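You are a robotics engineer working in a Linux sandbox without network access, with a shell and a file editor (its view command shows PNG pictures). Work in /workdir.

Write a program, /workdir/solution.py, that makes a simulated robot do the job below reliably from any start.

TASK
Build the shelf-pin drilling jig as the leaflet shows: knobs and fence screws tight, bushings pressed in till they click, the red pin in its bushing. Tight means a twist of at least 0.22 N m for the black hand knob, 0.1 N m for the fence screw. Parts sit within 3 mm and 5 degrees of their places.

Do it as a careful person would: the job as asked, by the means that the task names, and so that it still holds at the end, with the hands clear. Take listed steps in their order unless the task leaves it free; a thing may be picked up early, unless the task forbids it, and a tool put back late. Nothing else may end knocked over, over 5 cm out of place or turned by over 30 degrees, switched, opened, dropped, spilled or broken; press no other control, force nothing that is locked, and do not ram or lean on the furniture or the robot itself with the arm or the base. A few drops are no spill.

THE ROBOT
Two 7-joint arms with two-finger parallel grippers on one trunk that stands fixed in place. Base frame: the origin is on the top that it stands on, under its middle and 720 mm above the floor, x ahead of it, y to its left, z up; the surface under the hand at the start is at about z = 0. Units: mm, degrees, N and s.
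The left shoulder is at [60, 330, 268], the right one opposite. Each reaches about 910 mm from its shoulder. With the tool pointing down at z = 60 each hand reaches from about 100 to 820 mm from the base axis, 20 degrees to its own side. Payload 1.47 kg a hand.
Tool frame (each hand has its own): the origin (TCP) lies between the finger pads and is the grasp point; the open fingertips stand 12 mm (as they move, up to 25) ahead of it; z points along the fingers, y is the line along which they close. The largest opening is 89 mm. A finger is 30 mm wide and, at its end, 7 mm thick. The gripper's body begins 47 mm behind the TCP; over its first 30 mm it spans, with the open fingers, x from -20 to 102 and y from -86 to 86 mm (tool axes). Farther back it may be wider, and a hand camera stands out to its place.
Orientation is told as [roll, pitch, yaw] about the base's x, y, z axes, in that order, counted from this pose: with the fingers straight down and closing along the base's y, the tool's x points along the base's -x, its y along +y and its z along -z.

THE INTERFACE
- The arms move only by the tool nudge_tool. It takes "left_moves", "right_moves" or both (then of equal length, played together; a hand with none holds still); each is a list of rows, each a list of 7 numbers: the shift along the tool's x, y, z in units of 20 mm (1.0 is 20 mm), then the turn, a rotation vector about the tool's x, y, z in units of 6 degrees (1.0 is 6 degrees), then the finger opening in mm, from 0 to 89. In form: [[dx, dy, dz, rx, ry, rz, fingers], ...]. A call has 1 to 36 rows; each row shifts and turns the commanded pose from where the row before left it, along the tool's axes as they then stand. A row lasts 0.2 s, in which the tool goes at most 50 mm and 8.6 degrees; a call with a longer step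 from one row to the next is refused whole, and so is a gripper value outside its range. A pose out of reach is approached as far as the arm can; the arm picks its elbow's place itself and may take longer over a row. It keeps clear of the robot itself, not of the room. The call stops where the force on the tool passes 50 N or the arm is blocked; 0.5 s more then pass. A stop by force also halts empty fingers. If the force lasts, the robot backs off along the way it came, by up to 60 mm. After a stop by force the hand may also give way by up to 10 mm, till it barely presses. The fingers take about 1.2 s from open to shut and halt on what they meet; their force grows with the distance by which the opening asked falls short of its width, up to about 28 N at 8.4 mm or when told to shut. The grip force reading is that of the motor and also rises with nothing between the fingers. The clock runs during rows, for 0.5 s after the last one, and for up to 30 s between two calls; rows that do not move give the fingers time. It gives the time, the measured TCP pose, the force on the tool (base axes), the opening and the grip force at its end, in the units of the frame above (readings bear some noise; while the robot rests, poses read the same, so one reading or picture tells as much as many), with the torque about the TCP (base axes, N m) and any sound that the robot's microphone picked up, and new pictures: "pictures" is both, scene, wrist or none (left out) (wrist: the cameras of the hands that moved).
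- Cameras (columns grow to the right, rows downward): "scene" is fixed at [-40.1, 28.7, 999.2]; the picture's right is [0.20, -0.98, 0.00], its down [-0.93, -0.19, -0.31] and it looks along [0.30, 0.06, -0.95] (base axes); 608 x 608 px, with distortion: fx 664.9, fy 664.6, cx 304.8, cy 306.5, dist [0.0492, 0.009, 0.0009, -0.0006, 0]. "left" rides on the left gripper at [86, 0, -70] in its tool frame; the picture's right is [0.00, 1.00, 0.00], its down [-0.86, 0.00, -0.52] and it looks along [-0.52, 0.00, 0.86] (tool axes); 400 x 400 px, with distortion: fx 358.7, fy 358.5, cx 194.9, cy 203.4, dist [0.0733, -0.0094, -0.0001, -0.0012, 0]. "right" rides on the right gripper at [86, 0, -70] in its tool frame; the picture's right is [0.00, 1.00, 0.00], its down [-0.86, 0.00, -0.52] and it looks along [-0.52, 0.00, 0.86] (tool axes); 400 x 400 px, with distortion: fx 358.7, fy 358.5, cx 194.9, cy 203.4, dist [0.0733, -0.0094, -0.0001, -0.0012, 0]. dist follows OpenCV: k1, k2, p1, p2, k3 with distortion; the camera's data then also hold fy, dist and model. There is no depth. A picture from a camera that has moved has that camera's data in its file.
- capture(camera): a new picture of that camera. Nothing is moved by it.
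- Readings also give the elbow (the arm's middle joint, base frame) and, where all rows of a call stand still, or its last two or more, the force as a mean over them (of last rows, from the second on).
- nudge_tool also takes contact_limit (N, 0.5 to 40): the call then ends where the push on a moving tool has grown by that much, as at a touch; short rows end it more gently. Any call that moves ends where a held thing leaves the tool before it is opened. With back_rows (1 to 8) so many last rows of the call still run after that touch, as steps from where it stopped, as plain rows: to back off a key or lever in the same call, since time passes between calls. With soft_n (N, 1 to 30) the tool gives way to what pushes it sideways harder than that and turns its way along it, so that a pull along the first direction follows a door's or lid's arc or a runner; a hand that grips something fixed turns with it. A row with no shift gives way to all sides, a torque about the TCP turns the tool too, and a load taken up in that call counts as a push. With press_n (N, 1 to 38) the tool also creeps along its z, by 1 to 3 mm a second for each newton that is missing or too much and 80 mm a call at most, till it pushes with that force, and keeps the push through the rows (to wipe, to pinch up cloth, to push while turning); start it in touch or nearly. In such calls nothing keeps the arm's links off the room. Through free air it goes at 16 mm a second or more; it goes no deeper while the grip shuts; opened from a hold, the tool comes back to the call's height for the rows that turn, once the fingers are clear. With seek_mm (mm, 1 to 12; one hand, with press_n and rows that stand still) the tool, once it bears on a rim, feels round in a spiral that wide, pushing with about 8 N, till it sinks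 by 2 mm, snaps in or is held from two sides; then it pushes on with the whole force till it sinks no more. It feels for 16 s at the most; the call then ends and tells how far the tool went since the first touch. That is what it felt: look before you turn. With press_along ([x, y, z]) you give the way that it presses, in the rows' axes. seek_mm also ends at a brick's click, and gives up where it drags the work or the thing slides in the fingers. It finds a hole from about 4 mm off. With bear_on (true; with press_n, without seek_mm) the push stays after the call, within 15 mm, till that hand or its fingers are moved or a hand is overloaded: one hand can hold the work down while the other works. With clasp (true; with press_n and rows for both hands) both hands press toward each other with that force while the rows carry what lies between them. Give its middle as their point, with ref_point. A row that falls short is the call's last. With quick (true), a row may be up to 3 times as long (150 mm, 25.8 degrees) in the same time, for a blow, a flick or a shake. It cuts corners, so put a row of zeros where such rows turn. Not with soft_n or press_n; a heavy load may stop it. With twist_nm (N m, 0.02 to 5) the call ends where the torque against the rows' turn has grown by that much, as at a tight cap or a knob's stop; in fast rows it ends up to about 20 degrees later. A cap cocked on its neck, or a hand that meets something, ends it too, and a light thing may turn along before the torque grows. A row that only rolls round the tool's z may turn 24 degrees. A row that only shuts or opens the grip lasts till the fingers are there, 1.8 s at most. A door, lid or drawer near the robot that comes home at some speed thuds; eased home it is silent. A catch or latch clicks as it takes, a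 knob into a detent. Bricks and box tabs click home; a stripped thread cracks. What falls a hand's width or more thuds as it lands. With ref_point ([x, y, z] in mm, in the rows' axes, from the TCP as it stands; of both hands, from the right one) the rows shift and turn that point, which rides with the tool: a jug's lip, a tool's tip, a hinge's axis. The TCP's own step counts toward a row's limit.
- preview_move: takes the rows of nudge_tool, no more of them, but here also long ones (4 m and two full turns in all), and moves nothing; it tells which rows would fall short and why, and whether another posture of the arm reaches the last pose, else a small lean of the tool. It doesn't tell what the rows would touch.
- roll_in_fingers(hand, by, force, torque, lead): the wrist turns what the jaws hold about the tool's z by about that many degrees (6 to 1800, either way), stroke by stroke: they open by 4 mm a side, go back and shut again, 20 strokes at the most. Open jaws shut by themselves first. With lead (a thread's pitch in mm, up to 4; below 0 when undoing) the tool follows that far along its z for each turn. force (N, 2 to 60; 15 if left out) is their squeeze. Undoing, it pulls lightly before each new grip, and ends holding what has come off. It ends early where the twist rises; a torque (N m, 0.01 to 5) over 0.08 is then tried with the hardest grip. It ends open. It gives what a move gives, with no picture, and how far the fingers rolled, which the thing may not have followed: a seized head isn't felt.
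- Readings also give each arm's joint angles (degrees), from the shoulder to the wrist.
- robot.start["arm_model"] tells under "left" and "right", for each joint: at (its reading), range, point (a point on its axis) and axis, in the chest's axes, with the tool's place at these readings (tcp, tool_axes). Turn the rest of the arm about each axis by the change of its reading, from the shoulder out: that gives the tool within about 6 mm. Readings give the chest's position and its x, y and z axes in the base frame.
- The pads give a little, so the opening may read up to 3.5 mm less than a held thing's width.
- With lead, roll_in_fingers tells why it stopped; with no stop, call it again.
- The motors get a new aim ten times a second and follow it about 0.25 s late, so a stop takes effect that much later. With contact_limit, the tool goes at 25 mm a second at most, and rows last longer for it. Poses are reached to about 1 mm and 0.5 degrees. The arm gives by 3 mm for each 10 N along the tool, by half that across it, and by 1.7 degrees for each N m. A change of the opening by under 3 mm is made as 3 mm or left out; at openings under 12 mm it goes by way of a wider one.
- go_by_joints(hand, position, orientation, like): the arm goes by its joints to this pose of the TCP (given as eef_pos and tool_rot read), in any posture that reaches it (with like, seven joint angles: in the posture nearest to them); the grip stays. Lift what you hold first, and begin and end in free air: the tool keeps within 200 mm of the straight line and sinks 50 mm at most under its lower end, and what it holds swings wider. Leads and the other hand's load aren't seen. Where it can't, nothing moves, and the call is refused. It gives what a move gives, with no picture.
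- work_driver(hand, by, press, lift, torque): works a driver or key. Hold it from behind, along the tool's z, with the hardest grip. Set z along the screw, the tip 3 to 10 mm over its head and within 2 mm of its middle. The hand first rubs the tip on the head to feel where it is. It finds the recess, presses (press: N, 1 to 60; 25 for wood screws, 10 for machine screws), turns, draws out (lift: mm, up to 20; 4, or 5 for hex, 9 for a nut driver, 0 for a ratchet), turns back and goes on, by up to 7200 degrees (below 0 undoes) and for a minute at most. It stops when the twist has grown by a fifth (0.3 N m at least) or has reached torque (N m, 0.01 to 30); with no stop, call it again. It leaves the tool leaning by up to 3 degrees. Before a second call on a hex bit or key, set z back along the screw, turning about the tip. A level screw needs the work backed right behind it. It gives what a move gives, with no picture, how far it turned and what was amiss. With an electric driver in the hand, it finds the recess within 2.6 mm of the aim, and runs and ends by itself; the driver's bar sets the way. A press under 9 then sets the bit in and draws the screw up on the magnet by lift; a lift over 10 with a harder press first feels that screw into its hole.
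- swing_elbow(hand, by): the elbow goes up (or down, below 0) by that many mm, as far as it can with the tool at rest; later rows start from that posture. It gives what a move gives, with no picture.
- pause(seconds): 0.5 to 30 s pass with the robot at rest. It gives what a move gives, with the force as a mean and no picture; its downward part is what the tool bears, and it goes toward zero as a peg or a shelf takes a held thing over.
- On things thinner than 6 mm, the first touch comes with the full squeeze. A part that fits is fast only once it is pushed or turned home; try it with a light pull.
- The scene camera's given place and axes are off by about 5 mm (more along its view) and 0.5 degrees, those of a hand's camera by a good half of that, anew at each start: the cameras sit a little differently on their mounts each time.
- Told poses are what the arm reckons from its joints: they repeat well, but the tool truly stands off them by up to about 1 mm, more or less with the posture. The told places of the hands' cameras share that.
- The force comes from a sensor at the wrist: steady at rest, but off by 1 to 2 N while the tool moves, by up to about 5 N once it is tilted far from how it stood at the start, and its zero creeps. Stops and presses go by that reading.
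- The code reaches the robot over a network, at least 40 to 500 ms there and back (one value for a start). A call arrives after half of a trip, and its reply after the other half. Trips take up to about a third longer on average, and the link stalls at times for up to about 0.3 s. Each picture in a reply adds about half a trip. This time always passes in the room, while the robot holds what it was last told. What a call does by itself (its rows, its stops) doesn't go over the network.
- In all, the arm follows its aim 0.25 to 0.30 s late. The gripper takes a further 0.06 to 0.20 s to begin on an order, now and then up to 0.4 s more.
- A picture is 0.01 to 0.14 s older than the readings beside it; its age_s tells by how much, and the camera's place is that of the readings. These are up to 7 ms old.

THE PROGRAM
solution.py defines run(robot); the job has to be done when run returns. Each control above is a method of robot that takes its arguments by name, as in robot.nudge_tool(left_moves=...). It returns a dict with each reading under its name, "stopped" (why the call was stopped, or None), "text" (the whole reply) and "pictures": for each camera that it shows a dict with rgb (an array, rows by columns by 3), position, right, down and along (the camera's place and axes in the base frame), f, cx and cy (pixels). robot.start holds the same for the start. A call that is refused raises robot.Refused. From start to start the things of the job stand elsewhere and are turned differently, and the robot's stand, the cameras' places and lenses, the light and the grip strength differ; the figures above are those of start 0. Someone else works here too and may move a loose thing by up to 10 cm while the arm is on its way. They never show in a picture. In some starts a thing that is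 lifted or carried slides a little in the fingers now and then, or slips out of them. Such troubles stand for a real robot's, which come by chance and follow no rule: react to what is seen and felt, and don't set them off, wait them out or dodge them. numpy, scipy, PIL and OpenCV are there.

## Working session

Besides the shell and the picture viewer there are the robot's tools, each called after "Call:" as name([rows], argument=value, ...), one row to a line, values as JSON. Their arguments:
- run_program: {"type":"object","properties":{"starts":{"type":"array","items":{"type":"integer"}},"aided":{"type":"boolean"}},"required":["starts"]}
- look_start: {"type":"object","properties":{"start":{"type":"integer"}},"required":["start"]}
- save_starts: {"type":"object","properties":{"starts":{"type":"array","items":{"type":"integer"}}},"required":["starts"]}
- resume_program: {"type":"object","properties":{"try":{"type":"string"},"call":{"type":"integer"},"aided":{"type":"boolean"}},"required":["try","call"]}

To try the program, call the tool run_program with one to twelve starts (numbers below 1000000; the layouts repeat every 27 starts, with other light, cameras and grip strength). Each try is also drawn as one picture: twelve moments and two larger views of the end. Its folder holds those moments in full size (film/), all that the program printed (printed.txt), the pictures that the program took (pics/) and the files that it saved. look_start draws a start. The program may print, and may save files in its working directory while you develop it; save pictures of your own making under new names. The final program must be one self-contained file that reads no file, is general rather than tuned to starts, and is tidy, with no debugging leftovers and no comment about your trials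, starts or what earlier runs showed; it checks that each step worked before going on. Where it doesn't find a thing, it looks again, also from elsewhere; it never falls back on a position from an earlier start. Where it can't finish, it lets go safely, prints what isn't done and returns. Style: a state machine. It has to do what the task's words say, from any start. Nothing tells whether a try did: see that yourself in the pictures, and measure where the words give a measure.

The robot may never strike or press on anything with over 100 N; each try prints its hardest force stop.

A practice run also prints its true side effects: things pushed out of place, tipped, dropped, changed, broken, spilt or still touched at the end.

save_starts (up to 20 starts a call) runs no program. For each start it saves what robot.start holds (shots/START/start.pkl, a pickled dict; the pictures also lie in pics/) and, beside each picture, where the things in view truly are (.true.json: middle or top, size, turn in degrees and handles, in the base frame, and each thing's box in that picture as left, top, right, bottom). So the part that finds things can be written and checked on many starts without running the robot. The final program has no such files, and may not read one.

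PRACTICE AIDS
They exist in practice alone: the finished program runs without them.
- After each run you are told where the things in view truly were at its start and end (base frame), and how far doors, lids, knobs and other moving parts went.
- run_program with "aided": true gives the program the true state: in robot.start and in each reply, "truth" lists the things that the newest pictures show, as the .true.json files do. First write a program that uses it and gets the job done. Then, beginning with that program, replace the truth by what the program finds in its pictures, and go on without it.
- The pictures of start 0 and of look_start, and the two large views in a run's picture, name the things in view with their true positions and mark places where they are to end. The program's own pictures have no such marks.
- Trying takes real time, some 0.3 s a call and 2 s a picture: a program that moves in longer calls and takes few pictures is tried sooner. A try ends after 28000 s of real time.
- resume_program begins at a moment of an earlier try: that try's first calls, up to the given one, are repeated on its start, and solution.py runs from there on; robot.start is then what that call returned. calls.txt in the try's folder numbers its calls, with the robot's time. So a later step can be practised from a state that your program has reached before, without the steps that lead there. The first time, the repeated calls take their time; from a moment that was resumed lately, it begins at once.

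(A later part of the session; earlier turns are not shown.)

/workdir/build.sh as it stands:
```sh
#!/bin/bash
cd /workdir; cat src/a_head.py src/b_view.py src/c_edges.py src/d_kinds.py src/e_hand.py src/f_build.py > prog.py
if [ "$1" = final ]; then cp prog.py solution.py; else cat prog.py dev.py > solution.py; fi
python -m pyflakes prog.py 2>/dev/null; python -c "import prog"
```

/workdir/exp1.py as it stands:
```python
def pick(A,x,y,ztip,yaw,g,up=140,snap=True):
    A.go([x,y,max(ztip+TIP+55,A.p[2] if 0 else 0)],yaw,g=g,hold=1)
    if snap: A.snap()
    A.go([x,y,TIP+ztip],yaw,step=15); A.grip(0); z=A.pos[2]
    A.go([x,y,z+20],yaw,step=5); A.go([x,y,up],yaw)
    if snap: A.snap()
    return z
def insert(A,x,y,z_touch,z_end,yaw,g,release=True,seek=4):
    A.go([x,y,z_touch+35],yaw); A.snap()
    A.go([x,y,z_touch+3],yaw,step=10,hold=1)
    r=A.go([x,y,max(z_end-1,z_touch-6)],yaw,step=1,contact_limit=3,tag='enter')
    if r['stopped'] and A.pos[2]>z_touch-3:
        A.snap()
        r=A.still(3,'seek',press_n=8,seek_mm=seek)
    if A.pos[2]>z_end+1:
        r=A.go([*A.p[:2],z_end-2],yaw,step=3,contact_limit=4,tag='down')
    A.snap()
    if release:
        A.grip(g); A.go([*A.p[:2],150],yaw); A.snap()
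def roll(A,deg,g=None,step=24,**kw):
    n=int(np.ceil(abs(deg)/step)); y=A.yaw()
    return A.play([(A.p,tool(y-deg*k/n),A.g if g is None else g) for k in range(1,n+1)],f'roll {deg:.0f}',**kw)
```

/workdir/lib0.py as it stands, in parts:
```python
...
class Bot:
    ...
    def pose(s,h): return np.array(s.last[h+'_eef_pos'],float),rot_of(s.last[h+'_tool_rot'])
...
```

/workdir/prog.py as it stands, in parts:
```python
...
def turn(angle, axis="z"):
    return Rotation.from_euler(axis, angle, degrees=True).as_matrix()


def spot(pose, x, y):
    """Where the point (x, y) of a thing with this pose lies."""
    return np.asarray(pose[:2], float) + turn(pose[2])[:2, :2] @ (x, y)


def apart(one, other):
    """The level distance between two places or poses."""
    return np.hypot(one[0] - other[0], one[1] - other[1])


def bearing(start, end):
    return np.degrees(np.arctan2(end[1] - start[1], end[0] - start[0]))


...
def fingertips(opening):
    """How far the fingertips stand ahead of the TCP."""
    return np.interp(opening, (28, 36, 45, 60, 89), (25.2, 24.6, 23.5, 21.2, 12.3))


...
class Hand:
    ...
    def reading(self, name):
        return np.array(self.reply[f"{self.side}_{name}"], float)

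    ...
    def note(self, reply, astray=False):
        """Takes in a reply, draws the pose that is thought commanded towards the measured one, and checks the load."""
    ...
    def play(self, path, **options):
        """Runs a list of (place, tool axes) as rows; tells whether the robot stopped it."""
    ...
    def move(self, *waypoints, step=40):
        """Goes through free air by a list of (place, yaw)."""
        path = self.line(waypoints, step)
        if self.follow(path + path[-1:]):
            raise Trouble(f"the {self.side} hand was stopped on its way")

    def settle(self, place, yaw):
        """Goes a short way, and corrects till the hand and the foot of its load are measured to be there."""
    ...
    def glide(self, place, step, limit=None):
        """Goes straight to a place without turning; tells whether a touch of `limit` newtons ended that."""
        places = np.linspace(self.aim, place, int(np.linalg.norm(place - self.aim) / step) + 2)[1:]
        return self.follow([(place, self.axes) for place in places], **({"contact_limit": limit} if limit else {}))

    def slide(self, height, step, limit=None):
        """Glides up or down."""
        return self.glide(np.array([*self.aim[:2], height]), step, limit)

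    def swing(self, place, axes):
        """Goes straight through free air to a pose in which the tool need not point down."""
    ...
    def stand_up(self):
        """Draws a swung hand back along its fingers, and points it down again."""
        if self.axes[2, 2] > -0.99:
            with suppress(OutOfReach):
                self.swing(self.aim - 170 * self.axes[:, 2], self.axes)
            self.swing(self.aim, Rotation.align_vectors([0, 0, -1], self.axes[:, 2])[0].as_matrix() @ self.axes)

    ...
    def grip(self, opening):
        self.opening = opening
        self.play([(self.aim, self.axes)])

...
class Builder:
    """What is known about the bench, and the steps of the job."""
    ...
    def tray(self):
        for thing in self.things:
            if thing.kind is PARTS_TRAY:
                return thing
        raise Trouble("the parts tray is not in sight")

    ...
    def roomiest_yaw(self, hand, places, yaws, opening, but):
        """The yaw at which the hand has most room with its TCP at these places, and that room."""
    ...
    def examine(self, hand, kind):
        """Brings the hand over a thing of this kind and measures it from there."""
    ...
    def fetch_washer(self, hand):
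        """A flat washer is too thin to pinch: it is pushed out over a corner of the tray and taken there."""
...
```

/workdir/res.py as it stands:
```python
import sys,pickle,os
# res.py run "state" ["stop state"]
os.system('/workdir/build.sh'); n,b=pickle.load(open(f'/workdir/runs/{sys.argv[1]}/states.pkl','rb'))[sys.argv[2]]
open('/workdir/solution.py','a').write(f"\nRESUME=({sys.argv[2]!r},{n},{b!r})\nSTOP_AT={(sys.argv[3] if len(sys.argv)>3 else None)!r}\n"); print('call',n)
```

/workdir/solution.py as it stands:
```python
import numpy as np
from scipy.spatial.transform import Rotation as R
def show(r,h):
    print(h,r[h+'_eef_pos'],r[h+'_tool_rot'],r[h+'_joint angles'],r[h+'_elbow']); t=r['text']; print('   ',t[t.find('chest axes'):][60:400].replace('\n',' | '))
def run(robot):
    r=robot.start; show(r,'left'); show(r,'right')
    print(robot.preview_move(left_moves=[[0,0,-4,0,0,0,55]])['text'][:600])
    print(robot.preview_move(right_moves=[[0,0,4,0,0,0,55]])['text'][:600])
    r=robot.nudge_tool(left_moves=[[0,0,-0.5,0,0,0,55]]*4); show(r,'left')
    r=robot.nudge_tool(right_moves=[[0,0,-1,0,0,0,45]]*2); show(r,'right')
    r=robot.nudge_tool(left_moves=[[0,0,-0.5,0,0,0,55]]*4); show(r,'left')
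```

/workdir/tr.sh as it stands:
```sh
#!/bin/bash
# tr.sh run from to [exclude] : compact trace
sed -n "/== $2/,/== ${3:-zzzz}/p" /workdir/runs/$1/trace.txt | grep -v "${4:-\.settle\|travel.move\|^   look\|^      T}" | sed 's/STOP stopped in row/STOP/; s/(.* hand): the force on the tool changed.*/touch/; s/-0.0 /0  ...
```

```bash
cd /workdir && W=150 ./tr.sh 038_start166 "fit washer 2" "start knob 1" '^   look\|^      T\|spot_jig\|settle\|insert.slide' | grep -A14 "does not go in" | head -30; grep -n "find washer" runs/038_start166/trace.txt | cut -c1-150;  W=170 ./tr.sh 038_start176 "fit washer 1" "zzz" '^   look\|^      T [^f]\|^      T fence\|spot_jig\|settle\|find [^w]\|fit sight\|88.[0-9] J' | head -90
```

```text
!! fit washer 2 Trouble('the washer does not go in')
#338 657 l free_hands.slide [199.7 133.4 160.2] y-89.9 w 23.5 J[11 42 37]  
#339 661 l travel.move [300.7 539.7 320.2] y-90.0 w 23.5 J[-4 -27 -16]  
== fit washer 2 call 339 t 661.0
#340 665 l travel.move [196.5 135.9 159.6] y-89.9 w 23.5 J[11 42 37]  
   fit sight_jig [84] [219.48 10.19 0.21 18.00] d [-0.30 0.25 0.27] 0.96
   fit sight_jig [84] [219.31 10.32 0.10 18.00] d [-0.17 0.13 -0.11] 0.98
   fit <genexpr> [84] [196.97 135.80 20.27 138.80] d [0.03 -0.31 0.00] 0.50
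   fit <genexpr> [84] [196.97 135.80 20.27 138.80] d [0.03 -0.31 0.00] 0.50
   fit <genexpr> [84] [196.97 135.80 20.27 138.80] d [0.03 -0.31 0.00] 0.50
#349 679 l let_go.grip [196.4 134.4 81.2] y-90.0 w 32.5 J[15 50 44]  
#350 681 l let_go.slide [196.4 134.7 101.9] y-90.0 w 32.5 J[15 46 41]  
#351 682 l let_go.slide [196.4 134.5 159.9] y-89.9 w 32.5 J[15 38 34]  
#352 683 l travel.move [196.4 134.5 159.8] y-90.0 w 32.5 J[15 39 34]  
   fit sight_jig [85] [219.64 10.45 0.21 18.00] d [0.33 0.12 0.11] 0.96
88:   find washer [19, 20] [205.5 -273.9 0.0 30.0] 1.00*1.00 [205.5 -214.7 0.0 30.0] 0.97*1.00
134:   find washer [30, 31] [205.2 -214.8 0.0 30.0] 1.00*1.00 [205.2 -273.9 0.0 30.0] 0.96*0.99
274:   find washer [51, 52] [203.5 -214.6 0.0 30.0] 1.00*1.00
310:   find washer [55, 56] [204.3 -273.9 0.0 30.0] 1.00*1.00
426:   find washer [64, 65] [205.3 -274.1 0.0 30.0] 1.00*1.00
429:   find washer [58, 59, 60, 61, 62, 63, 64, 65, 66, 67] [204.9 -274.2 0.0 30.0] 0.74*0.90 [203.7 266.6 0.0 30.0] 0.52*0.49 [201.7 210.3 0.0 20.0] 
437:   find washer [68, 69] [205.0 -274.1 0.0 30.0] 1.00*1.00
556:   find washer [77, 78] [205.4 -273.9 0.0 30.0] 1.00*1.00
559:   find washer [71, 72, 73, 74, 75, 76, 77, 78, 79, 80] [205.0 -274.2 0.0 30.0] 0.79*0.99 [204.2 317.1 0.0 30.0] 0.51*0.56 [201.7 260.1 0.0 20.0] 
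567:   find washer [81, 82] [203.8 -273.8 0.0 30.0] 1.00*1.00
== fit washer 1 call 165 t 369.6
#166 375 l travel.move [300.9 540.4 321.5] y-90.1 w 45.5 J[-11 -22 -13]  
#167 380 r travel.move [253.7 -224.8 159.9] y-109.9 w 33.6 J[-4 32 29]  
#169 382 r travel.move [254.1 -224.6 104.8] y-109.9 w 33.6 J[-2 38 34]  
   fit parts tray/examine [51, 52] [278.17 -194.85 -0.04 18.00] d [-0.08 -0.45 0.05] 0.67
   find washer [51, 52] [253.2 -224.4 0 30.0] 1.00*1.00
#172 387 r pinch.slide [254.2 -223.9 50.2] y-109.9 w 33.6 J[6 34 31]  
#173 389 r pinch.grip [254.3 -224.0 50.3] y-109.9 w 23.4 J[6 34 31]  
#174 391 r lift.slide [254.3 -224.7 75.4] y-109.9 w 23.4 J[6 31 29]  
#175 394 r travel.move [247.7 -63.8 160.5] y-90.3 w 23.4 J[10 43 26]  
      T fender washer [248.0, -65.0, 139.0] -71.0 1
   fit <genexpr> [53] [247.39 -64.23 19.61 139.91] d [0.22 0.00 0.00] 0.78
   fit <genexpr> [53] [247.39 -64.23 19.61 139.91] d [0.21 0.00 0.00] 0.78
   fit <genexpr> [53] [244.96 -64.23 19.61 132.45] d [-2.22 0.00 0.00] 0.00
#179 403 r insert.slide [247.8 -62.9 89.7] y-90.3 w 23.4 J[6 52 25]  
#180 405 r insert.slide [248.1 -62.7 81.1] y-90.3 F[-0.5 -0.7 1.0] w 23.4 J[5 53 24]  STOP 5 touch
#181 406 r let_go.grip [248.1 -62.7 81.0] y-90.3 w 32.5 J[5 53 24]  
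#182 408 r let_go.slide [247.7 -62.6 101.5] y-90.3 w 32.5 J[7 50 26]  
#183 409 r let_go.slide [247.6 -62.8 159.3] y-90.4 w 32.5 J[10 43 25]  
#184 410 r travel.move [247.6 -63.7 160.3] y-89.9 w 32.5 J[10 43 25]  
      T fender washer [248.0, -64.0, 57.0] -72.0 0
   fit washer/is_seen_on [54] [247.18 -63.09 0.00 58.00] d [0.18 0.43 0.00] 1.00
== fit washer 2 call 185 t 410.5
#186 414 r travel.move [267.4 -183.6 160.1] y-89.9 w 32.5 J[9 26 21]  
#188 416 r travel.move [267.5 -183.5 94.9] y-89.9 w 32.5 J[8 32 25]  
   fit parts tray/examine [55, 56] [278.16 -194.74 -0.15 18.00] d [-0.01 0.10 -0.11] 0.63
   find washer [55, 56] [266.5 -183.9 0 20.0] 0.99*1.00
#190 418 r push.move [247.2 -197.7 92.5] y-75.0 w 0 J[15 27 24]  
#196 429 r push.slide [247.8 -197.5 42.4] y-75.1 w 0 J[14 30 26]  STOP 18 touch
#197 430 r push.slide [247.8 -197.5 42.4] y-75.1 w 0 J[14 30 26]  
#198 432 r fetch_washer.push [250.6 -196.0 42.4] y-75.1 w 0 J[14 30 26]  STOP 4 touch
#199 433 r push.slide [250.6 -196.0 42.4] y-75.1 w 0 J[14 30 26]  
#200 435 r fetch_washer.push [256.8 -195.3 44.0] y-75.1 w 0 J[13 30 25]  STOP 5 touch
#201 436 r push.slide [257.1 -195.1 44.1] y-75.1 w 0 J[13 30 24]  
#202 438 r fetch_washer.push [262.9 -193.3 44.5] y-75.1 w 0 J[12 30 24]  
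#203 439 r fetch_washer.push [260.7 -193.8 48.9] y-75.1 w 0 J[12 29 24]  
#204 441 r push.slide [260.8 -194.4 92.5] y-75.1 w 0 J[13 26 22]  
#205 443 r travel.move [280.0 -180.5 159.2] y-79.7 w 33.9 J[10 24 19]  
      T fender washer [273.0, -183.0, 19.0] -92.0 0
#207 445 r travel.move [278.7 -181.1 95.3] y-79.7 w 33.9 J[10 28 21]  
   fit parts tray/examine [57, 58] [278.21 -194.48 -0.07 18.00] d [0.05 0.26 0.08] 0.56
   find washer [57, 58] [271.8 -181.7 0 20.0] 0.98*1.00
#209 449 r push.move [277.5 -157.7 92.6] y7.3 w 0 J[27 13 8]  
#215 460 r push.slide [277.7 -157.8 42.3] y7.2 w 0 J[27 13 7]  STOP 17 touch
#216 461 r push.slide [277.8 -157.7 42.3] y7.2 w 0 J[27 13 7]  
#217 464 r fetch_washer.push [279.2 -173.1 42.5] y7.2 w 0 J[26 12 7]  STOP 10 touch
#218 465 r push.slide [279.3 -173.0 42.5] y7.2 w 0 J[26 12 7]  
#219 468 r fetch_washer.push [282.9 -193.5 44.3] y7.1 F[-0.8 -1.5 4.5] w 0 J[24 9 6]  STOP 12 touch
#220 470 r push.slide [282.9 -193.4 44.3] y7.2 F[-0.7 -1.3 4.4] w 0 J[24 9 6]  
#221 472 r fetch_washer.push [283.4 -209.9 44.3] y7.2 F[-0.7 1.0 2.9] w 0 J[23 7 5]  
#222 474 r fetch_washer.push [282.8 -208.1 47.2] y7.2 w 0 J[23 7 5]  
#223 475 r push.slide [282.5 -208.3 93.4] y7.2 w 0 J[24 6 5]  
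#224 479 r travel.move [277.3 -229.9 158.8] y-50.1 w 33.9 J[10 16 13]  
      T fender washer [278.0, -210.0, 19.0] -95.0 0
#226 481 r travel.move [277.7 -229.7 95.2] y-50.0 w 33.9 J[11 17 15]  
   fit parts tray/examine [59, 60] [280.19 -194.91 -0.17 18.00] d [2.03 -0.17 -0.02] 0.81
   find washer [59, 60]
!! fit washer 2 Trouble('the washer is not where it was')
#228 483 r free_hands.grip [277.7 -229.7 95.2] y-50.0 w 44.1 J[11 17 15]  
#229 485 r free_hands.slide [278.1 -230.2 160.1] y-50.1 w 44.1 J[9 15 13]  
#230 489 r travel.move [300.7 -541.0 320.0] y-89.6 w 44.1 J[-15 -20 -11]  
   find washer [68, 69] [277.9 -208.6 0 20.0] 0.99*1.00
   find washer [62, 63, 64, 65, 66, 67, 68, 69, 70, 71] [277.6 -208.3 0 20.0] 0.65*0.98 [513.1 309.5 0 2.0] 0.51*0.77 [251.3 261.3 0 20.0] 0.52*0.65 [303.1 367.2 0 30.0] 
== fit washer 2 call 253 t 532.3
#254 543 r travel.move [279.1 -209.0 160.7] y-99.8 w 33.6 J[-0 29 24]  
#256 545 r travel.move [278.8 -208.9 95.1] y-100.0 w 33.6 J[-0 35 29]  
   fit parts tray/examine [72, 73] [278.39 -194.64 -0.10 18.00] d [-1.80 0.27 0.07] 0.62
   find washer [72, 73] [277.7 -209.2 0 20.0] 0.99*1.00
#258 550 r push.move [278.7 -186.0 93.2] y0.4 w 0 J[19 17 13]  
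#260 556 r push.slide [278.7 -186.3 42.4] y0.9 w 0 J[18 18 12]  STOP 18 touch
#261 557 r push.slide [278.7 -186.2 42.5] y0.9 w 0 J[18 18 12]  
#262 560 r fetch_washer.push [279.0 -202.2 42.4] y0.9 w 0 J[18 16 12]  STOP 10 touch
#263 562 r push.slide [279.1 -202.0 42.4] y0.9 w 0 J[18 16 12]  
#264 564 r fetch_washer.push [278.8 -217.9 44.4] y0.9 F[-0.6 -1.9 4.7] w 0 J[16 14 11]  STOP 10 touch
#265 566 r push.slide [278.8 -217.7 44.4] y0.9 F[-0.5 -1.8 4.5] w 0 J[16 14 11]  
#266 567 r fetch_washer.push [277.8 -219.4 44.5] y0.9 F[-0.4 -1.0 2.1] w 0 J[17 14 11]  STOP 3 touch
#267 569 r push.slide [278.9 -219.3 44.4] y0.9 w 0 J[16 14 11]  
#268 572 r fetch_washer.push [279.0 -238.9 45.2] y0.9 w 0 J[15 11 9]  
#269 573 r fetch_washer.push [279.0 -236.9 48.7] y0.9 w 0 J[15 11 9]  
#270 574 r push.slide [278.5 -237.4 93.1] y0.9 w 0 J[15 10 8]  
#271 579 r travel.move [279.7 -258.0 159.8] y-110.2 w 33.9 J[-12 30 26]  
      T fender washer [280.0, -231.0, 19.0] -97.0 0
#273 581 r travel.move [278.5 -258.2 94.8] y-110.1 w 33.9 J[-11 36 32]  
   fit parts tray/examine [74, 75] [278.44 -194.96 -0.07 18.00] d [0.05 -0.32 0.04] 0.72
   find washer [74, 75]
!! fit washer 2 Trouble('the washer is not where it was')
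#275 583 r free_hands.grip [278.6 -258.2 94.9] y-110.1 w 44.1 J[-11 36 32]  
#276 586 r free_hands.slide [278.8 -258.3 160.5] y-110.1 w 44.1 J[-12 30 26]  
#277 589 r travel.move [301.2 -540.2 319.1] y-90.0 w 44.1 J[-20 -16 -9]  
   find washer [83, 84] [279.9 -229.2 0 20.0] 0.90*1.00
```

```bash
cd /workdir && grep -l press_n *.py runs/*/solution.py | head -30; grep -n "press_n" e[1-6].py x[12].py exp1.py | cut -c1-220; grep -c "fetch_washer.push" runs/*/trace.txt | grep -v ":0"; grep -h "fetch_washer.push.*STOP" runs/*/trace.txt | wc -l;  grep -h "fetch_washer.push" runs/*/trace.txt | wc -l
```

```text
e1.py
exp1.py
lib1.py
prog.py
x1.py
runs/007_start0/solution.py
runs/010_start0/solution.py
runs/011_start0/solution.py
runs/012_start0/solution.py
runs/013_start0/solution.py
runs/014_start0/solution.py
runs/029_start31/solution.py
runs/030_start31/solution.py
runs/031_start56/solution.py
runs/031_start62/solution.py
runs/031_start70/solution.py
runs/031_start77/solution.py
runs/033_start81/solution.py
runs/033_start83/solution.py
runs/033_start87/solution.py
runs/033_start88/solution.py
runs/033_start91/solution.py
runs/033_start93/solution.py
runs/035_start108/solution.py
runs/035_start119/solution.py
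runs/035_start124/solution.py
runs/036_start135/solution.py
runs/036_start139/solution.py
runs/036_start146/solution.py
runs/037_start139/solution.py
e1.py:33:('press_n=6, seek_mm=3), lost=True)','press_n=6, seek_mm=3), astray=True)'),
x1.py:20:        hand.note(b.robot.nudge_tool(right_moves=[[0,0,0,0,0,0,0]]*2,press_n=6,seek_mm=3),lost=True); print(hand.reply['text'][:150],hand.reply['text'][-200:] if d==(1,0) else ''); rep('seek %.0f'%t,d)
exp1.py:14:        r=A.still(3,'seek',press_n=8,seek_mm=seek)
runs/031_start56/trace.txt:11
runs/031_start62/trace.txt:4
runs/031_start77/trace.txt:46
runs/033_start83/trace.txt:17
runs/033_start87/trace.txt:7
runs/033_start88/trace.txt:25
runs/033_start91/trace.txt:8
runs/038_start176/trace.txt:13
runs/038_start181/trace.txt:10
43
141
```

```bash
cd /workdir && python res.py 038_start176 "fit washer 2" && cat >> solution.py <<'E'
def fw(b,hand):
    for goal,force in (((280,-195),3),((280,-250),2),((260,-255),4),((280,-240),1.5)):
        hand.opening=34
        w=b.examine(hand,WASHER); print('washer',w.pose[:2].round(1),'tray',b.tray.pose.round(1))
        goal=np.array(goal,float); heading=bearing(w.pose,goal); z=20+fingertips(0)
        first,last=np.array([*w.pose[:2],z]),np.array([*goal,z])
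        yaw,room=b.roomiest_yaw(hand,list(np.linspace(first,last,5)),range(-450,91,15),0,[w])
        hand.opening=0; hand.move((first+(0,0,50),yaw)); hand.settle(first+(0,0,10),yaw); hand.slide(z-3,1,2)
        a=hand.tcp; places=np.linspace(hand.aim,hand.aim+(*(last-hand.tcp)[:2],0),int(apart(first,last)/3)+2)[1:]
        hand.play([(p,hand.axes) for p in places],press_n=force); hand.note(hand.reply,True)
        print('  yaw',yaw,'room %.1f'%room,'from',a,'to',hand.tcp,'F',hand.reading('contact_force'),hand.reply['stopped'])
        w.pose[:2]+=(hand.tcp-a)[:2]; hand.slide(z+8,2); hand.slide(z+50,20)
    hand.opening=34; w=b.examine(hand,WASHER); print('washer',w.pose[:2].round(1),'tray',b.tray.pose.round(1))
    raise SystemExit
Builder.fetch_washer=fw
E
```

```text
call 185
```

Call:
resume_program(try="038_start176", call=185, aided=true)

```text
start 176: the program ran to its end; ended at 1125 s after 355 calls; force stops 2, the hardest at 50 N; side effects: none; picture: runs/040_start176/film.png
truly, at the start (base frame, mm): jig base middle [270.0, 60.0, 37.0], turned -90.0 degrees; guide bar middle [378.0, 57.0, 9.0], turned -95.0 degrees; jig fence middle [455.0, 54.0, 10.0], turned -95.0 degrees; jig spacer middle [352.0, 242.0, 10.0], turned -87.0 degrees; fender washer middle [267.0, -185.0, 19.0], turned -94.0 degrees; jig spacer middle [367.0, 397.0, 10.0], turned -93.0 degrees; fender washer middle [254.0, -225.0, 29.0], turned -90.0 degrees; index pin middle [306.0, -245.0, 26.0], turned -90.0 degrees; drill bushing middle [254.0, 365.0, 21.0], turned -90.0 degrees; drill bushing middle [254.0, 315.0, 21.0], turned -90.0 degrees; drill bushing middle [254.0, 265.0, 21.0], turned -90.0 degrees; drill bushing middle [306.0, 365.0, 21.0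], turned -90.0 degrees; drill bushing middle [306.0, 315.0, 21.0], turned -90.0 degrees; drill bushing middle [306.0, 265.0, 21.0], turned -90.0 degrees; black hand knob middle [456.0, 188.0, 11.0], turned -88.0 degrees; fence screw middle [306.0, -145.0, 21.0], turned -90.0 degrees
truly, at the end (base frame, mm): jig base middle [270.0, 61.0, 37.0], turned -90.0 degrees; guide bar middle [248.0, 60.0, 47.0], turned -90.0 degrees; jig fence middle [455.0, 54.0, 10.0], turned -95.0 degrees; fender washer middle [284.0, -217.0, 19.0], turned -88.0 degrees; fender washer middle [248.0, -64.0, 57.0], turned -72.0 degrees; index pin middle [306.0, -245.0, 26.0], turned -90.0 degrees; drill bushing middle [254.0, 365.0, 21.0], turned -90.0 degrees; drill bushing middle [254.0, 315.0, 21.0], turned -90.0 degrees; drill bushing middle [254.0, 265.0, 21.0], turned -90.0 degrees; drill bushing middle [306.0, 365.0, 21.0], turned -90.0 degrees; drill bushing middle [306.0, 315.0, 21.0], turned -90.0 degrees; drill bushing middle [306.0, 265.0, 21.0], turned -90.0 degrees; black hand knob middle [456.0, 188.0, 11.0], turned -88.0 degrees; fence screw middle [306.0, -145.0, 21.0], turned -90.0 degrees; black hand knob middle [411.0, 265.0, 11.0], turned -48.0 degrees; fence screw middle [306.0, -195.0, 21.0], turned -90.0 degrees
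-194.81577591   44.4       ] F [-2.4 -1.3  7.2] None
washer [ 277.1 -195.2] tray [ 2.784e+02 -1.944e+02 -1.000e-01  1.800e+01]
  yaw -90 room 4.2 from [ 277.45787525 -195.21577591   44.5       ] to [ 278.85787525 -249.61577591   42.4       ] F [-1.5  1.3  3.2] None
fit washer 2: the washer is not where it was
washer [ 277.7 -198. ] tray [ 2.784e+02 -1.951e+02 -1.000e-01  1.800e+01]
  yaw -90 room 7.5 from [ 278.15787525 -197.41577591   44.4       ] to [ 278.85787525 -196.31577591   44.9       ] F [0.3 0.  1. ] stopped in row 2 (right hand): the force on the tool passed its limit at 50 N (the readings are from after the stop); the commanded pose is now the measured one
washer [ 277.7 -197.5] tray [ 278.2 -194.7   -0.    18. ]
  yaw -90 room 3.7 from [ 278.25787525 -197.01577591   44.5       ] to [ 280.05787525 -248.91577591   42.3       ] F [-0.5  1.4  3.3] None
fit washer 2: the washer is not where it was
washer [ 280.  -203.3] tray [ 278.5 -195.1   -0.    18. ]
  yaw -90 room 8.2 from [ 279.85787525 -202.51577591   44.4       ] to [ 280.15787525 -195.61577591   44.5       ] F [-0.5 -1.5  3.7] None
washer [ 280.2 -199.3] tray [ 278.5 -195.1   -0.    18. ]
  yaw -90 room 3.7 from [ 279.75787525 -198.81577591   44.5       ] to [ 280.75787525 -249.71577591   42.5       ] F [-0.9  1.1  3. ] None
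fit washer 2: the washer is not where it was
washer [ 282.2 -206.2] tray [ 2.785e+02 -1.950e+02 -1.000e-01  1.800e+01]
  yaw -75 room 7.4 from [ 282.45787525 -207.11577591   44.6       ] to [ 279.65787525 -194.31577591   45.        ] F [ 0.1 -0.4  0.8] None
washer [ 282.4 -204.3] tray [ 2.785e+02 -1.950e+02 -1.000e-01  1.800e+01]
  yaw -90 room 2.2 from [ 282.05787525 -204.31577591   44.6       ] to [ 281.05787525 -250.91577591   42.5       ] F [-1.   1.3  4. ] None
fit washer 2: the washer is not where it was
washer [ 283.4 -208.3] tray [ 278.5 -195.1   -0.    18. ]
  yaw -75 room 7.3 from [ 283.75787525 -208.01577591   44.5       ] to [ 282.35787525 -204.81577591   44.5       ] F [-0.2 -0.6  0.9] stopped in row 3 (right hand): the force on the tool passed its limit at 50 N (the readings are from after the stop); the commanded pose is now the measured one
washer [ 282.8 -207.8] tray [ 278.5 -195.1   -0.    18. ]
  yaw -90 room 1.9 from [ 283.25787525 -207.91577591   44.7       ] to [ 280.15787525 -249.81577591   43.1       ] F [-0.3 -0.7  0.5] None
fit washer 2: the washer is not where it was
Not done: "fit washer 2" and all that follows it.
calls 540 t 1124.5 cpu 80
```

```bash
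cd /workdir && grep -h "fetch_washer.push.*STOP" runs/*/trace.txt | sed 's/.*changed/changed/' | cut -c1-60 | sort | uniq -c | sort -rn | head; for r in 031_start56 031_start77 033_start83 033_start88 038_start181; do echo $r; grep "push\.\|\.push\|find washer \[[0-9]*, [0-9]*\] " runs/$r/trace.txt | grep -v "settle\|push.move" | awk '/find/{printf "\n W %s %s:", $5,$6; next} /push.slide.*STOP/{printf " touch z%s", $7; next} /fetch_washer.push/{printf " (%s %s %s%s)",$5,$6,$7,($0~/STOP/?" STOP":"")}' | tr -d '[]' | cut -c1-220; done
```

```text
     43 changed by as much as was asked; the commanded pose now lies
031_start56

 W 253.1 -225.3:
 W 253.0 -225.6:
 W 256.7 -184.5: touch z42.1 (258.4 -191.3 43.6 STOP) (256.0 -192.0 47.0)
 W 275.6 -186.4: touch z42.3 (277.9 -234.7 42.3) (277.9 -240.7 42.1) (278.1 -238.1 48.8)
 W 274.2 -258.7:
 W 274.3 -258.7: touch z42.2 (260.3 -262.3 42.1) (262.8 -262.7 49.1)
 W 243.9 -251.1: touch z42.2 (232.7 -243.2 42.3) (232.3 -242.6 48.2)
 W 247.1 -257.5: touch z42.5 (258.1 -258.9 42.4) (259.6 -257.6 48.3)
 W 238.2 -263.7:
031_start77

 W 254.3 -224.9:
 W 254.0 -224.3:
 W 248.0 -185.2: (222.8 -186.6 39.2 STOP) (220.9 -186.2 48.5)
 W 247.9 -185.1: touch z39.7 (223.0 -186.6 39.9 STOP) (220.9 -185.5 48.5)
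 W 248.0 -185.2: touch z40.3 (223.8 -187.1 41.0 STOP) (222.0 -186.8 48.3)
 W 248.1 -185.2: touch z39.4 (222.8 -186.6 39.6 STOP) (221.2 -186.0 48.3)
 W 247.9 -185.1: touch z39.3 (222.5 -186.6 39.5 STOP) (221.4 -186.2 48.0)
 W 248.0 -185.3: touch z39.7 (223.0 -187.1 40.0 STOP) (221.0 -185.5 48.7)
 W 247.8 -185.3: (222.8 -187.3 38.9 STOP) (221.2 -186.9 48.8)
 W 247.9 -185.1: (224.0 -187.6 41.0 STOP) (222.0 -186.5 48.4)
 W 247.9 -185.2: touch z39.5 (223.0 -186.4 39.9 STOP) (220.6 -185.6 48.6)
 W 247.9 -185.1: (224.3 -187.7 41.3 STOP) (222.5 -186.9 47.8)
 W 247.9 -185.2: (223.8 -186.8 40.9 STOP) (221.3 -185.4 48.3)
 W 248.0 -185.0: touch z39.5 (223.0 -186.3 39.8 STOP) (221.1 -186.1 48.5)
 W 248.2 -185.4:
 W 247.8 -185.1: (223.5 -186.4 40.3 STOP) (221.7 -186.1 47.9)
 W 247.8 -185.2: touch z40.5 (223.9 -186.9 40.7 STOP) (221.7 -185.8 48.2)
 W 248.1 -185.2: touch z40.2 (224.0 -187.1 41.2 STOP) (221.6 -186.8 48.2)
 W 248.0 -185.1: touch z40.2 (223.3 -186.8 40.5 STOP) (221.3 -185.7 49.0)
 W 247.9 -185.2: (224.8 -187.1 41.7 STOP) (222.2 -186.1 47.5)
 W 249.8 -185.4: touch z41.8 (254.6 -195.2 43.1 STOP) (251.7 -194.8 47.6)
 W 273.9 -190.9: touch z42.1 (283.9 -211.4 42.0) (284.1 -209.6 48.9)
 W 278.9 -229.5: touch z42.0 (274.2 -240.1 42.7 STOP) (275.4 -238.1 48.0)
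 W 260.2 -249.6: touch z42.0 (271.7 -247.0 41.9) (272.3 -245.8 48.4)
 W 254.9 -257.6: touch z42.0 (267.8 -257.9 41.8) (269.1 -258.1 48.8)
 W 249.5 -257.4: touch z42.0 (256.1 -257.3 41.9) (257.9 -256.8 49.0)
 W 239.8 -262.6:
033_start83

 W 254.5 -225.2:
 W 254.8 -225.6:
 W 258.4 -184.4: touch z42.7 (243.7 -193.6 42.6 STOP) (256.5 -191.9 44.4 STOP) (261.4 -190.8 44.8) (259.6 -191.2 47.9)
 W 271.4 -182.4: touch z42.5 (254.8 -191.1 42.5 STOP) (262.7 -189.1 44.1) (260.9 -190.1 49.3)
 W 278.8 -181.6: touch z42.5 (279.9 -230.4 42.6) (279.3 -240.4 42.4) (279.9 -237.7 48.5)
 W 273.8 -258.8:
 W 273.8 -258.7: touch z42.8 (261.1 -264.0 42.5) (264.4 -264.3 49.1)
 W 246.4 -252.1: touch z42.5 (232.6 -242.8 42.7 STOP) (233.1 -245.2 43.0) (232.9 -243.2 49.7)
 W 250.4 -257.6: touch z42.4 (257.9 -257.1 42.4) (259.0 -256.3 49.2)
 W 240.6 -263.9:
033_start88

 W 256.3 -164.8:
 W 255.7 -164.5:
 W 252.2 -204.5: touch z42.8 (237.8 -201.2 42.8 STOP) (243.8 -198.7 44.7 STOP) (249.4 -197.6 44.8 STOP) (259.3 -193.4 45.4) (257.3 -193.8 49.0)
 W 263.5 -199.9:
 W 263.0 -200.3: touch z42.9 (248.2 -196.6 42.8 STOP) (251.5 -195.3 44.1 STOP) (259.5 -193.5 44.7) (257.3 -193.1 49.2)
 W 273.5 -196.9: touch z42.8 (251.5 -194.3 42.8 STOP) (254.8 -193.9 43.3 STOP) (259.3 -192.3 45.0) (257.8 -193.1 49.2)
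 W 276.5 -196.0: touch z43.0 (257.9 -195.2 42.6 STOP) (262.5 -194.2 44.1) (261.0 -194.7 49.1)
 W 281.5 -194.9: touch z42.7 (283.4 -205.2 42.8 STOP) (281.2 -238.7 43.0) (282.1 -236.5 49.6)
 W 279.3 -256.4: (271.3 -264.8 42.9) (274.0 -265.2 49.1)
 W 257.0 -250.9: touch z42.7 (268.6 -249.1 42.7) (270.3 -246.8 49.2)
 W 252.0 -257.1: touch z42.8 (257.7 -258.4 42.8) (259.4 -257.3 48.9)
 W 241.0 -263.6:
038_start181

 W 253.3 -224.4:
 W 253.3 -224.3:
 W 271.5 -169.1: touch z42.6 (284.0 -195.1 42.5 STOP) (286.0 -210.4 42.6) (286.5 -208.3 49.4)
 W 279.2 -228.9: touch z42.4 (274.8 -242.8 42.5 STOP) (271.9 -245.2 42.7) (273.4 -243.5 49.8)
 W 256.6 -256.6: touch z42.4 (267.3 -255.9 42.4) (269.7 -255.1 49.6)
 W 248.8 -257.7: touch z42.5 (255.3 -255.4 42.6) (256.7 -255.1 48.7)
 W 237.8 -262.6:
```

```bash
cd /workdir && python res.py 038_start176 "fit washer 2" && cat >> solution.py <<'E'
def fw(b,hand):
    for force,close,lean in ((3,0,0),(10,0,0),(25,0,0),(10,21,0),(25,21,0),(8,0,25),(20,0,25)):
        hand.opening=30
        w=b.examine(hand,WASHER); z=18+fingertips(30); first=np.array([*w.pose[:2],z]); hand.opening=30
        yaw,room=b.roomiest_yaw(hand,[first],range(-450,91,15),30,[w,b.tray])
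        hand.move((first+(0,0,50),yaw)); hand.settle(first+(0,0,12),yaw)
        if lean:
            ax=turn(yaw)@DOWN@turn(lean,'y'); tip=np.array([-13*np.sign(lean),0,25.]); 
            tip=max(([s*13,0,25.] for s in(1,-1)),key=lambda t:-(ax@t)[2])
            hand.swing(np.array([*w.pose[:2],28])-ax@tip,ax)
        t=hand.slide(hand.aim[2]-16,1,2); z0=hand.tcp[2]
        hand.note(b.robot.nudge_tool(right_moves=[[0,0,0,0,0,0,30]]*6,press_n=force),True); z1=hand.tcp[2]; F=hand.reading('contact_force')
        hand.opening=close; hand.note(b.robot.nudge_tool(right_moves=[[0,0,0,0,0,0,close]]*8,press_n=force),True)
        w1=float(hand.width); F2=hand.reading('contact_force'); z2=hand.tcp[2]; hand.slide(z0+12,1); w2=float(hand.width)
        print(w.pose[:2].round(),force,close,lean,'z %.1f %.1f %.1f'%(z0,z1,z2),F,F2,'w',w1,w2,flush=True)
        if w2>20: hand.slide(z0-1,1,2)
        hand.grip(30); hand.slide(z0+60,20); hand.stand_up()
    raise SystemExit
Builder.fetch_washer=fw
E
```

```text
call 185
```

Call:
resume_program(try="038_start176", call=185, aided=true)

```text
start 176: the program ran to its end; ended at 645 s after 122 calls; force stops 3, the hardest at 50 N; side effects: none; picture: runs/041_start176/film.png
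truly, at the start (base frame, mm): jig base middle [270.0, 60.0, 37.0], turned -90.0 degrees; guide bar middle [378.0, 57.0, 9.0], turned -95.0 degrees; jig fence middle [455.0, 54.0, 10.0], turned -95.0 degrees; jig spacer middle [352.0, 242.0, 10.0], turned -87.0 degrees; fender washer middle [267.0, -185.0, 19.0], turned -94.0 degrees; jig spacer middle [367.0, 397.0, 10.0], turned -93.0 degrees; fender washer middle [254.0, -225.0, 29.0], turned -90.0 degrees; index pin middle [306.0, -245.0, 26.0], turned -90.0 degrees; drill bushing middle [254.0, 365.0, 21.0], turned -90.0 degrees; drill bushing middle [254.0, 315.0, 21.0], turned -90.0 degrees; drill bushing middle [254.0, 265.0, 21.0], turned -90.0 degrees; drill bushing middle [306.0, 365.0, 21.0], turned -90.0 degrees; drill bushing middle [306.0, 315.0, 21.0], turned -90.0 degrees; drill bushing middle [306.0, 265.0, 21.0], turned -90.0 degrees; black hand knob middle [456.0, 188.0, 11.0], turned -88.0 degrees; fence screw middle [306.0, -145.0, 21.0], turned -90.0 degrees
truly, at the end (base frame, mm): jig base middle [270.0, 61.0, 37.0], turned -90.0 degrees; guide bar middle [248.0, 60.0, 47.0], turned -90.0 degrees; jig fence middle [455.0, 54.0, 10.0], turned -95.0 degrees; jig spacer middle [248.0, 185.0, 28.0], turned -85.0 degrees; fender washer middle [277.0, -164.0, 19.0], turned -91.0 degrees; fender washer middle [248.0, -64.0, 57.0], turned -72.0 degrees; index pin middle [306.0, -245.0, 26.0], turned -90.0 degrees; drill bushing middle [254.0, 365.0, 21.0], turned -90.0 degrees; drill bushing middle [254.0, 315.0, 21.0], turned -90.0 degrees; drill bushing middle [254.0, 265.0, 21.0], turned -90.0 degrees; drill bushing middle [306.0, 365.0, 21.0], turned -90.0 degrees; drill bushing middle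 [306.0, 315.0, 21.0], turned -90.0 degrees; drill bushing middle [306.0, 265.0, 21.0], turned -90.0 degrees; black hand knob middle [456.0, 188.0, 11.0], turned -88.0 degrees; fence screw middle [306.0, -145.0, 21.0], turned -90.0 degrees; black hand knob middle [411.0, 265.0, 11.0], turned -48.0 degrees
truly, parts that move: orange electric screwdriver direction bar slides from -5 (shut) to 5 (open) mm: 5 at the start, 5 to 5 on the way, 5 at the end
[ 266. -184.] 3 0 0 z 43.2 43.2 45.7 [-0.3 -0.2  0.6] [0.6 0.3 0.7] w 0.0 0.0
[ 267. -183.] 10 0 0 z 43.2 42.9 44.7 [-1.8  0.2  8.8] [-0.3  0.   1.2] w 0.0 0.0
[ 269. -181.] 25 0 0 z 43.0 42.8 43.3 [-1.  -2.7 19.9] [-5.6 -2.9 24.6] w 22.8 1.8
[ 274. -176.] 10 21 0 z 43.0 42.9 43.4 [-4.5  0.   9.1] [-2.9 -0.8 11.3] w 23.4 16.4
[ 276. -172.] 25 21 0 z 43.1 43.2 43.4 [-5.9 -2.3 26.7] [-8.4 -1.  28.5] w 23.4 23.4
[ 278. -169.] 8 0 25 z 47.0 46.9 48.3 [0.2 0.1 7.2] [-0.1 -1.4  4.5] w 0.0 0.0
[ 276. -165.] 20 0 25 z 47.1 47.0 47.4 [-0.7  0.4 21.6] [ 0.9 -1.2 21.9] w 21.7 0.0
calls 307 t 645.3 cpu 4
```

```bash
cd /workdir && grep -n "50 N" runs/041_start176/trace.txt runs/040_start176/trace.txt | cut -c1-170; python res.py 038_start176 "fit washer 2" && cat >> solution.py <<'E'
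def fw(b,hand):
    goals=[(283,-190),(280,-245),(280,-200),(255,-195),(280,-195),(280,-150),(280,-195),(256,-195),(282,-195),(280,-250),(250,-256),(280,-256),(280,-200)]
    for i,goal in enumerate(goals):
        hand.opening=34
        w=b.examine(hand,WASHER)
        if i: print('   now',w.pose[:2].round(1))
        goal=np.array(goal,float); heading=bearing(w.pose,goal); z=18+fingertips(0)
        first,last=(np.array([*spot((*p[:2],heading),-k,0),z]) for p,k in ((w.pose,23),(goal,19)))
        yaw,room=b.roomiest_yaw(hand,[first,last],heading+ALONG+HALF_TURNS,0,[w])
        if room<0.5: print('no room',goal); continue
        hand.opening=0; hand.move((first+(0,0,50),yaw)); hand.settle(first+(0,0,10),yaw); hand.slide(z-3,1,2)
        a=hand.tcp; places=np.linspace(hand.aim,hand.aim+(*(last-hand.tcp)[:2],0),int(apart(first,last)/3)+2)[1:]
        hand.play([(p,hand.axes) for p in places],contact_limit=22,**({'press_n':3} if MODE else {})); hand.note(hand.reply,True)
        print(goal,'z %.1f to'%a[2],(hand.tcp-last).round(1),'F',hand.reading('contact_force'),(hand.reply['stopped'] or '')[:70],end='')
        w.pose[:2]=spot((*hand.tcp[:2],heading),19,0); hand.glide(np.array([*spot((*hand.aim[:2],heading),-2,0),z+6]),3); hand.slide(z+50,20)
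    raise SystemExit
Builder.fetch_washer=fw
MODE=1
E
```

```text
runs/041_start176/trace.txt:31:#194 428 r fetch.fw [267.7 -183.8 45.6] [0.1 -0.1 -45.0] F[0.6 0.3 0.7] Tz-0.01 w 0.0 J[17 23 17]  STOP stopped in row 1 (right hand): the 
runs/041_start176/trace.txt:47:#207 454 r fetch.fw [268.9 -182.0 44.6] [-0.2 0.3 -45.1] F[-0.3 0.0 1.2] Tz-0.01 w 0.0 J[17 23 17]  STOP stopped in row 3 (right hand): the
runs/041_start176/trace.txt:67:#224 484 r fw.slide [272.8 -179.2 44.8] [-0.1 0.0 -45.2] F[-0.5 0.0 0.2] Tz-0.01 w 1.8 J[15 25 17]  STOP stopped in row 2 (right hand): the
runs/040_start176/trace.txt:248:#358 758 r fetch.fw [279.7 -196.5 44.8] [0.1 0.0 -90.0] F[0.3 0.0 1.0] Tz0.00 w 0.0 J[6 32 23]  STOP stopped in row 2 (right hand): the fo
runs/040_start176/trace.txt:465:#519 1084 r fetch.fw [283.2 -205.0 44.4] [0.1 -0.1 -75.1] F[-0.2 -0.6 0.9] Tz0.00 w 0.0 J[14 19 14]  STOP stopped in row 3 (right hand): t
call 185
```

Call:
resume_program(try="038_start176", call=185)

```text
start 176: the program ran to its end; ended at 578 s after 97 calls; force stops 0; side effects: none; picture: runs/042_start176/film.png
truly, at the start (base frame, mm): jig base middle [270.0, 60.0, 37.0], turned -90.0 degrees; guide bar middle [378.0, 57.0, 9.0], turned -95.0 degrees; jig fence middle [455.0, 54.0, 10.0], turned -95.0 degrees; jig spacer middle [352.0, 242.0, 10.0], turned -87.0 degrees; fender washer middle [267.0, -185.0, 19.0], turned -94.0 degrees; jig spacer middle [367.0, 397.0, 10.0], turned -93.0 degrees; fender washer middle [254.0, -225.0, 29.0], turned -90.0 degrees; index pin middle [306.0, -245.0, 26.0], turned -90.0 degrees; drill bushing middle [254.0, 365.0, 21.0], turned -90.0 degrees; drill bushing middle [254.0, 315.0, 21.0], turned -90.0 degrees;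 drill bushing middle [254.0, 265.0, 21.0], turned -90.0 degrees; drill bushing middle [306.0, 365.0, 21.0], turned -90.0 degrees; drill bushing middle [306.0, 315.0, 21.0], turned -90.0 degrees; drill bushing middle [306.0, 265.0, 21.0], turned -90.0 degrees; black hand knob middle [456.0, 188.0, 11.0], turned -88.0 degrees; fence screw middle [306.0, -145.0, 21.0], turned -90.0 degrees
truly, at the end (base frame, mm): jig base middle [270.0, 61.0, 37.0], turned -90.0 degrees; guide bar middle [248.0, 60.0, 47.0], turned -90.0 degrees; jig fence middle [455.0, 54.0, 10.0], turned -95.0 degrees; jig spacer middle [248.0, 185.0, 28.0], turned -85.0 degrees; fender washer middle [281.0, -256.0, 19.0], turned -104.0 degrees; fender washer middle [248.0, -64.0, 57.0], turned -72.0 degrees; index pin middle [306.0, -245.0, 26.0], turned -90.0 degrees; drill bushing middle [254.0, 365.0, 21.0], turned -90.0 degrees; drill bushing middle [254.0, 315.0, 21.0], turned -90.0 degrees; drill bushing middle [254.0, 265.0, 21.0], turned -90.0 degrees; drill bushing middle [306.0, 365.0, 21.0], turned -90.0 degrees; drill bushing middle [306.0, 315.0, 21.0], turned -90.0 degrees; drill bushing middle [306.0, 265.0, 21.0], turned -90.0 degrees; black hand knob middle [456.0, 188.0, 11.0], turned -88.0 degrees; fence screw middle [306.0, -145.0, 21.0], turned -90.0 degrees; black hand knob middle [411.0, 265.0, 11.0], turned -48.0 degrees
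truly, parts that move: orange electric screwdriver direction bar slides from -5 (shut) to 5 (open) mm: 5 at the start, 5 to 5 on the way, 5 at the end
no room [ 283. -190.]
   now [ 266.4 -183.7]
no room [ 280. -245.]
   now [ 266.5 -184. ]
no room [ 280. -200.]
   now [ 266.6 -183.7]
[ 255. -195.] z 42.4 to [-0.   0.3 -0.6] F [0.5 1.1 3.3]    now [ 255.  -194.9]
[ 280. -195.] z 42.5 to [ 0.1  0.7 -0.5] F [-0.5 -0.7  1.2]    now [ 279.4 -195.3]
[ 280. -150.] z 42.4 to [ 0.2 -0.4 -0.6] F [-0.8 -2.8  4.6]    now [ 281.4 -150.8]
[ 280. -195.] z 42.4 to [ 0.3  0.3 -0.4] F [-1.1 -0.4  1.2]    now [ 278.9 -193.3]
no room [ 256. -195.]
   now [ 278.8 -193.4]
no room [ 282. -195.]
   now [ 278.9 -193.4]
no room [ 280. -250.]
   now [ 278.9 -193.3]
no room [ 250. -256.]
   now [ 278.9 -193.3]
[ 280. -256.] z 42.5 to [ 0.2  0.2 -0.6] F [-2.5  1.1  4.6]    now [ 280.1 -254.9]
[ 280. -200.] z 40.3 to [  0.5 -54.8  -3.7] F [ 0.4 -2.4  0.9] stopped in row 5 (right hand): the force on the tool changed by as muccalls 282 t 578.1 cpu 5
```

```bash
cd /workdir && python res.py 038_start176 "fit washer 2" && cat >> solution.py <<'E'
def fw(b,hand):
    for force,close in ((15,22.5),(25,22.5),(35,22.5),(15,21),(25,21),(35,21),(20,23),(30,23),(30,22),(30,22),(25,22.5),(25,22.5)):
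        hand.opening=30
        w=b.examine(hand,WASHER); z=18+fingertips(30); first=np.array([*w.pose[:2],z]); hand.opening=29
        yaw,room=b.roomiest_yaw(hand,[first],range(-450,91,15),30,[w,b.tray])
        hand.move((first+(0,0,50),yaw)); hand.settle(first+(0,0,12),yaw)
        t=hand.slide(hand.aim[2]-16,1,2); z0=hand.tcp[2]; p0=hand.tcp
        hand.note(b.robot.nudge_tool(right_moves=[[0,0,0,0,0,0,29]]*6,press_n=force),True); F=hand.reading('contact_force')
        hand.opening=close; hand.note(b.robot.nudge_tool(right_moves=[[0,0,0,0,0,0,close]]*8,press_n=force),True); st=hand.reply['stopped']
        w1=float(hand.width); F2=hand.reading('contact_force'); p1=hand.tcp; hand.slide(z0+4,1); w2=float(hand.width); p2=hand.tcp; f2=hand.reading('finger_force')
        hand.note(b.robot.pause(seconds=4)); w3=float(hand.width); r=b.robot.capture(camera='right'); zz=[(t['centre'][2],t['tilt']) for t in r['truth'] if 'washer' in t['name'] and t['centre'][1]<-120]
        print(w.pose[:2].round(),force,close,'F',F2,'d',(p1-p0).round(1),(p2-p0).round(1),'w',w1,w2,w3,f2,zz,bool(st),flush=True)
        hand.slide(z0+1,1,2); hand.grip(30); hand.slide(z0+60,20)
    raise SystemExit
Builder.fetch_washer=fw
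E
```

```text
call 185
```

Call:
resume_program(try="038_start176", call=185, aided=true)

```text
start 176: the program ran to its end; ended at 437 s after 11 calls; force stops 0; side effects: sj washer0 is still touched; picture: runs/043_start176/film.png
truly, at the start (base frame, mm): jig base middle [270.0, 60.0, 37.0], turned -90.0 degrees; guide bar middle [378.0, 57.0, 9.0], turned -95.0 degrees; jig fence middle [455.0, 54.0, 10.0], turned -95.0 degrees; jig spacer middle [352.0, 242.0, 10.0], turned -87.0 degrees; fender washer middle [267.0, -185.0, 19.0], turned -94.0 degrees; jig spacer middle [367.0, 397.0, 10.0], turned -93.0 degrees; fender washer middle [254.0, -225.0, 29.0], turned -90.0 degrees; index pin middle [306.0, -245.0, 26.0], turned -90.0 degrees; drill bushing middle [254.0, 365.0, 21.0], turned -90.0 degrees; drill bushing middle [254.0, 315.0, 21.0], turned -90.0 degrees; drill bushing middle [254.0, 265.0, 21.0], turned -90.0 degrees; drill bushing middle [306.0, 365.0, 21.0], turned -90.0 degrees; drill bushing middle [306.0, 315.0, 21.0], turned -90.0 degrees; drill bushing middle [306.0, 265.0, 21.0], turned -90.0 degrees; black hand knob middle [456.0, 188.0, 11.0], turned -88.0 degrees; fence screw middle [306.0, -145.0, 21.0], turned -90.0 degrees
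truly, at the end (base frame, mm): jig base middle [270.0, 61.0, 37.0], turned -90.0 degrees; guide bar middle [248.0, 60.0, 47.0], turned -90.0 degrees; jig fence middle [455.0, 54.0, 10.0], turned -95.0 degrees; jig spacer middle [248.0, 185.0, 28.0], turned -85.0 degrees; fender washer middle [273.0, -179.0, 28.0], turned -78.0 degrees; fender washer middle [248.0, -64.0, 57.0], turned -72.0 degrees; index pin middle [306.0, -245.0, 26.0], turned -90.0 degrees; drill bushing middle [254.0, 365.0, 21.0], turned -90.0 degrees; drill bushing middle [254.0, 315.0, 21.0], turned -90.0 degrees; drill bushing middle [254.0, 265.0, 21.0], turned -90.0 degrees; drill bushing middle [306.0, 365.0, 21.0], turned -90.0 degrees; drill bushing middle [306.0, 315.0, 21.0], turned -90.0 degrees; drill bushing middle [306.0, 265.0, 21.0], turned -90.0 degrees; black hand knob middle [456.0, 188.0, 11.0], turned -88.0 degrees; fence screw middle [306.0, -145.0, 21.0], turned -90.0 degrees; black hand knob middle [411.0, 265.0, 11.0], turned -48.0 degrees
truly, parts that move: orange electric screwdriver direction bar slides from -5 (shut) to 5 (open) mm: 5 at the start, 5 to 5 on the way, 5 at the end
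t'); zz=[(t['centre'][2],t['tilt']) for t in r['truth'] if 'washer' in t['name'] and t['centre'][1]<-120]
              ~~~~~~~~~~~~~^^^^^^^^^^^
  File "solution.py", line 1782, in call
    log(f"#{S['n']} {r['time_s']:.0f} {h[0]} {names[1]}.{names[0]}",fm(r[h+'_eef_pos']),fm(r[h+'_tool_rot']),'F'+fm(r[h+'_contact_force']),'Tz%.2f'%r[h+'_wrist_torque'][2],'w',r[h+'_gripper_width'],'J'+fm(np.array(r[h+'_joint angles'])[[0,2,4]],0),r.get('heard',''),('STOP '+r['stopped'][:150]) if r['stopped'] else '')
                                       ~^^^
TypeError: 'NoneType' object is not subscriptable

calls 196 t 436.4 cpu 0
```

```bash
cd /workdir && sed -i 's/hand.note(b.robot.pause(seconds=4))/hand.play([(hand.aim,hand.axes)]*20)/' solution.py
```

```text
(no output)
```

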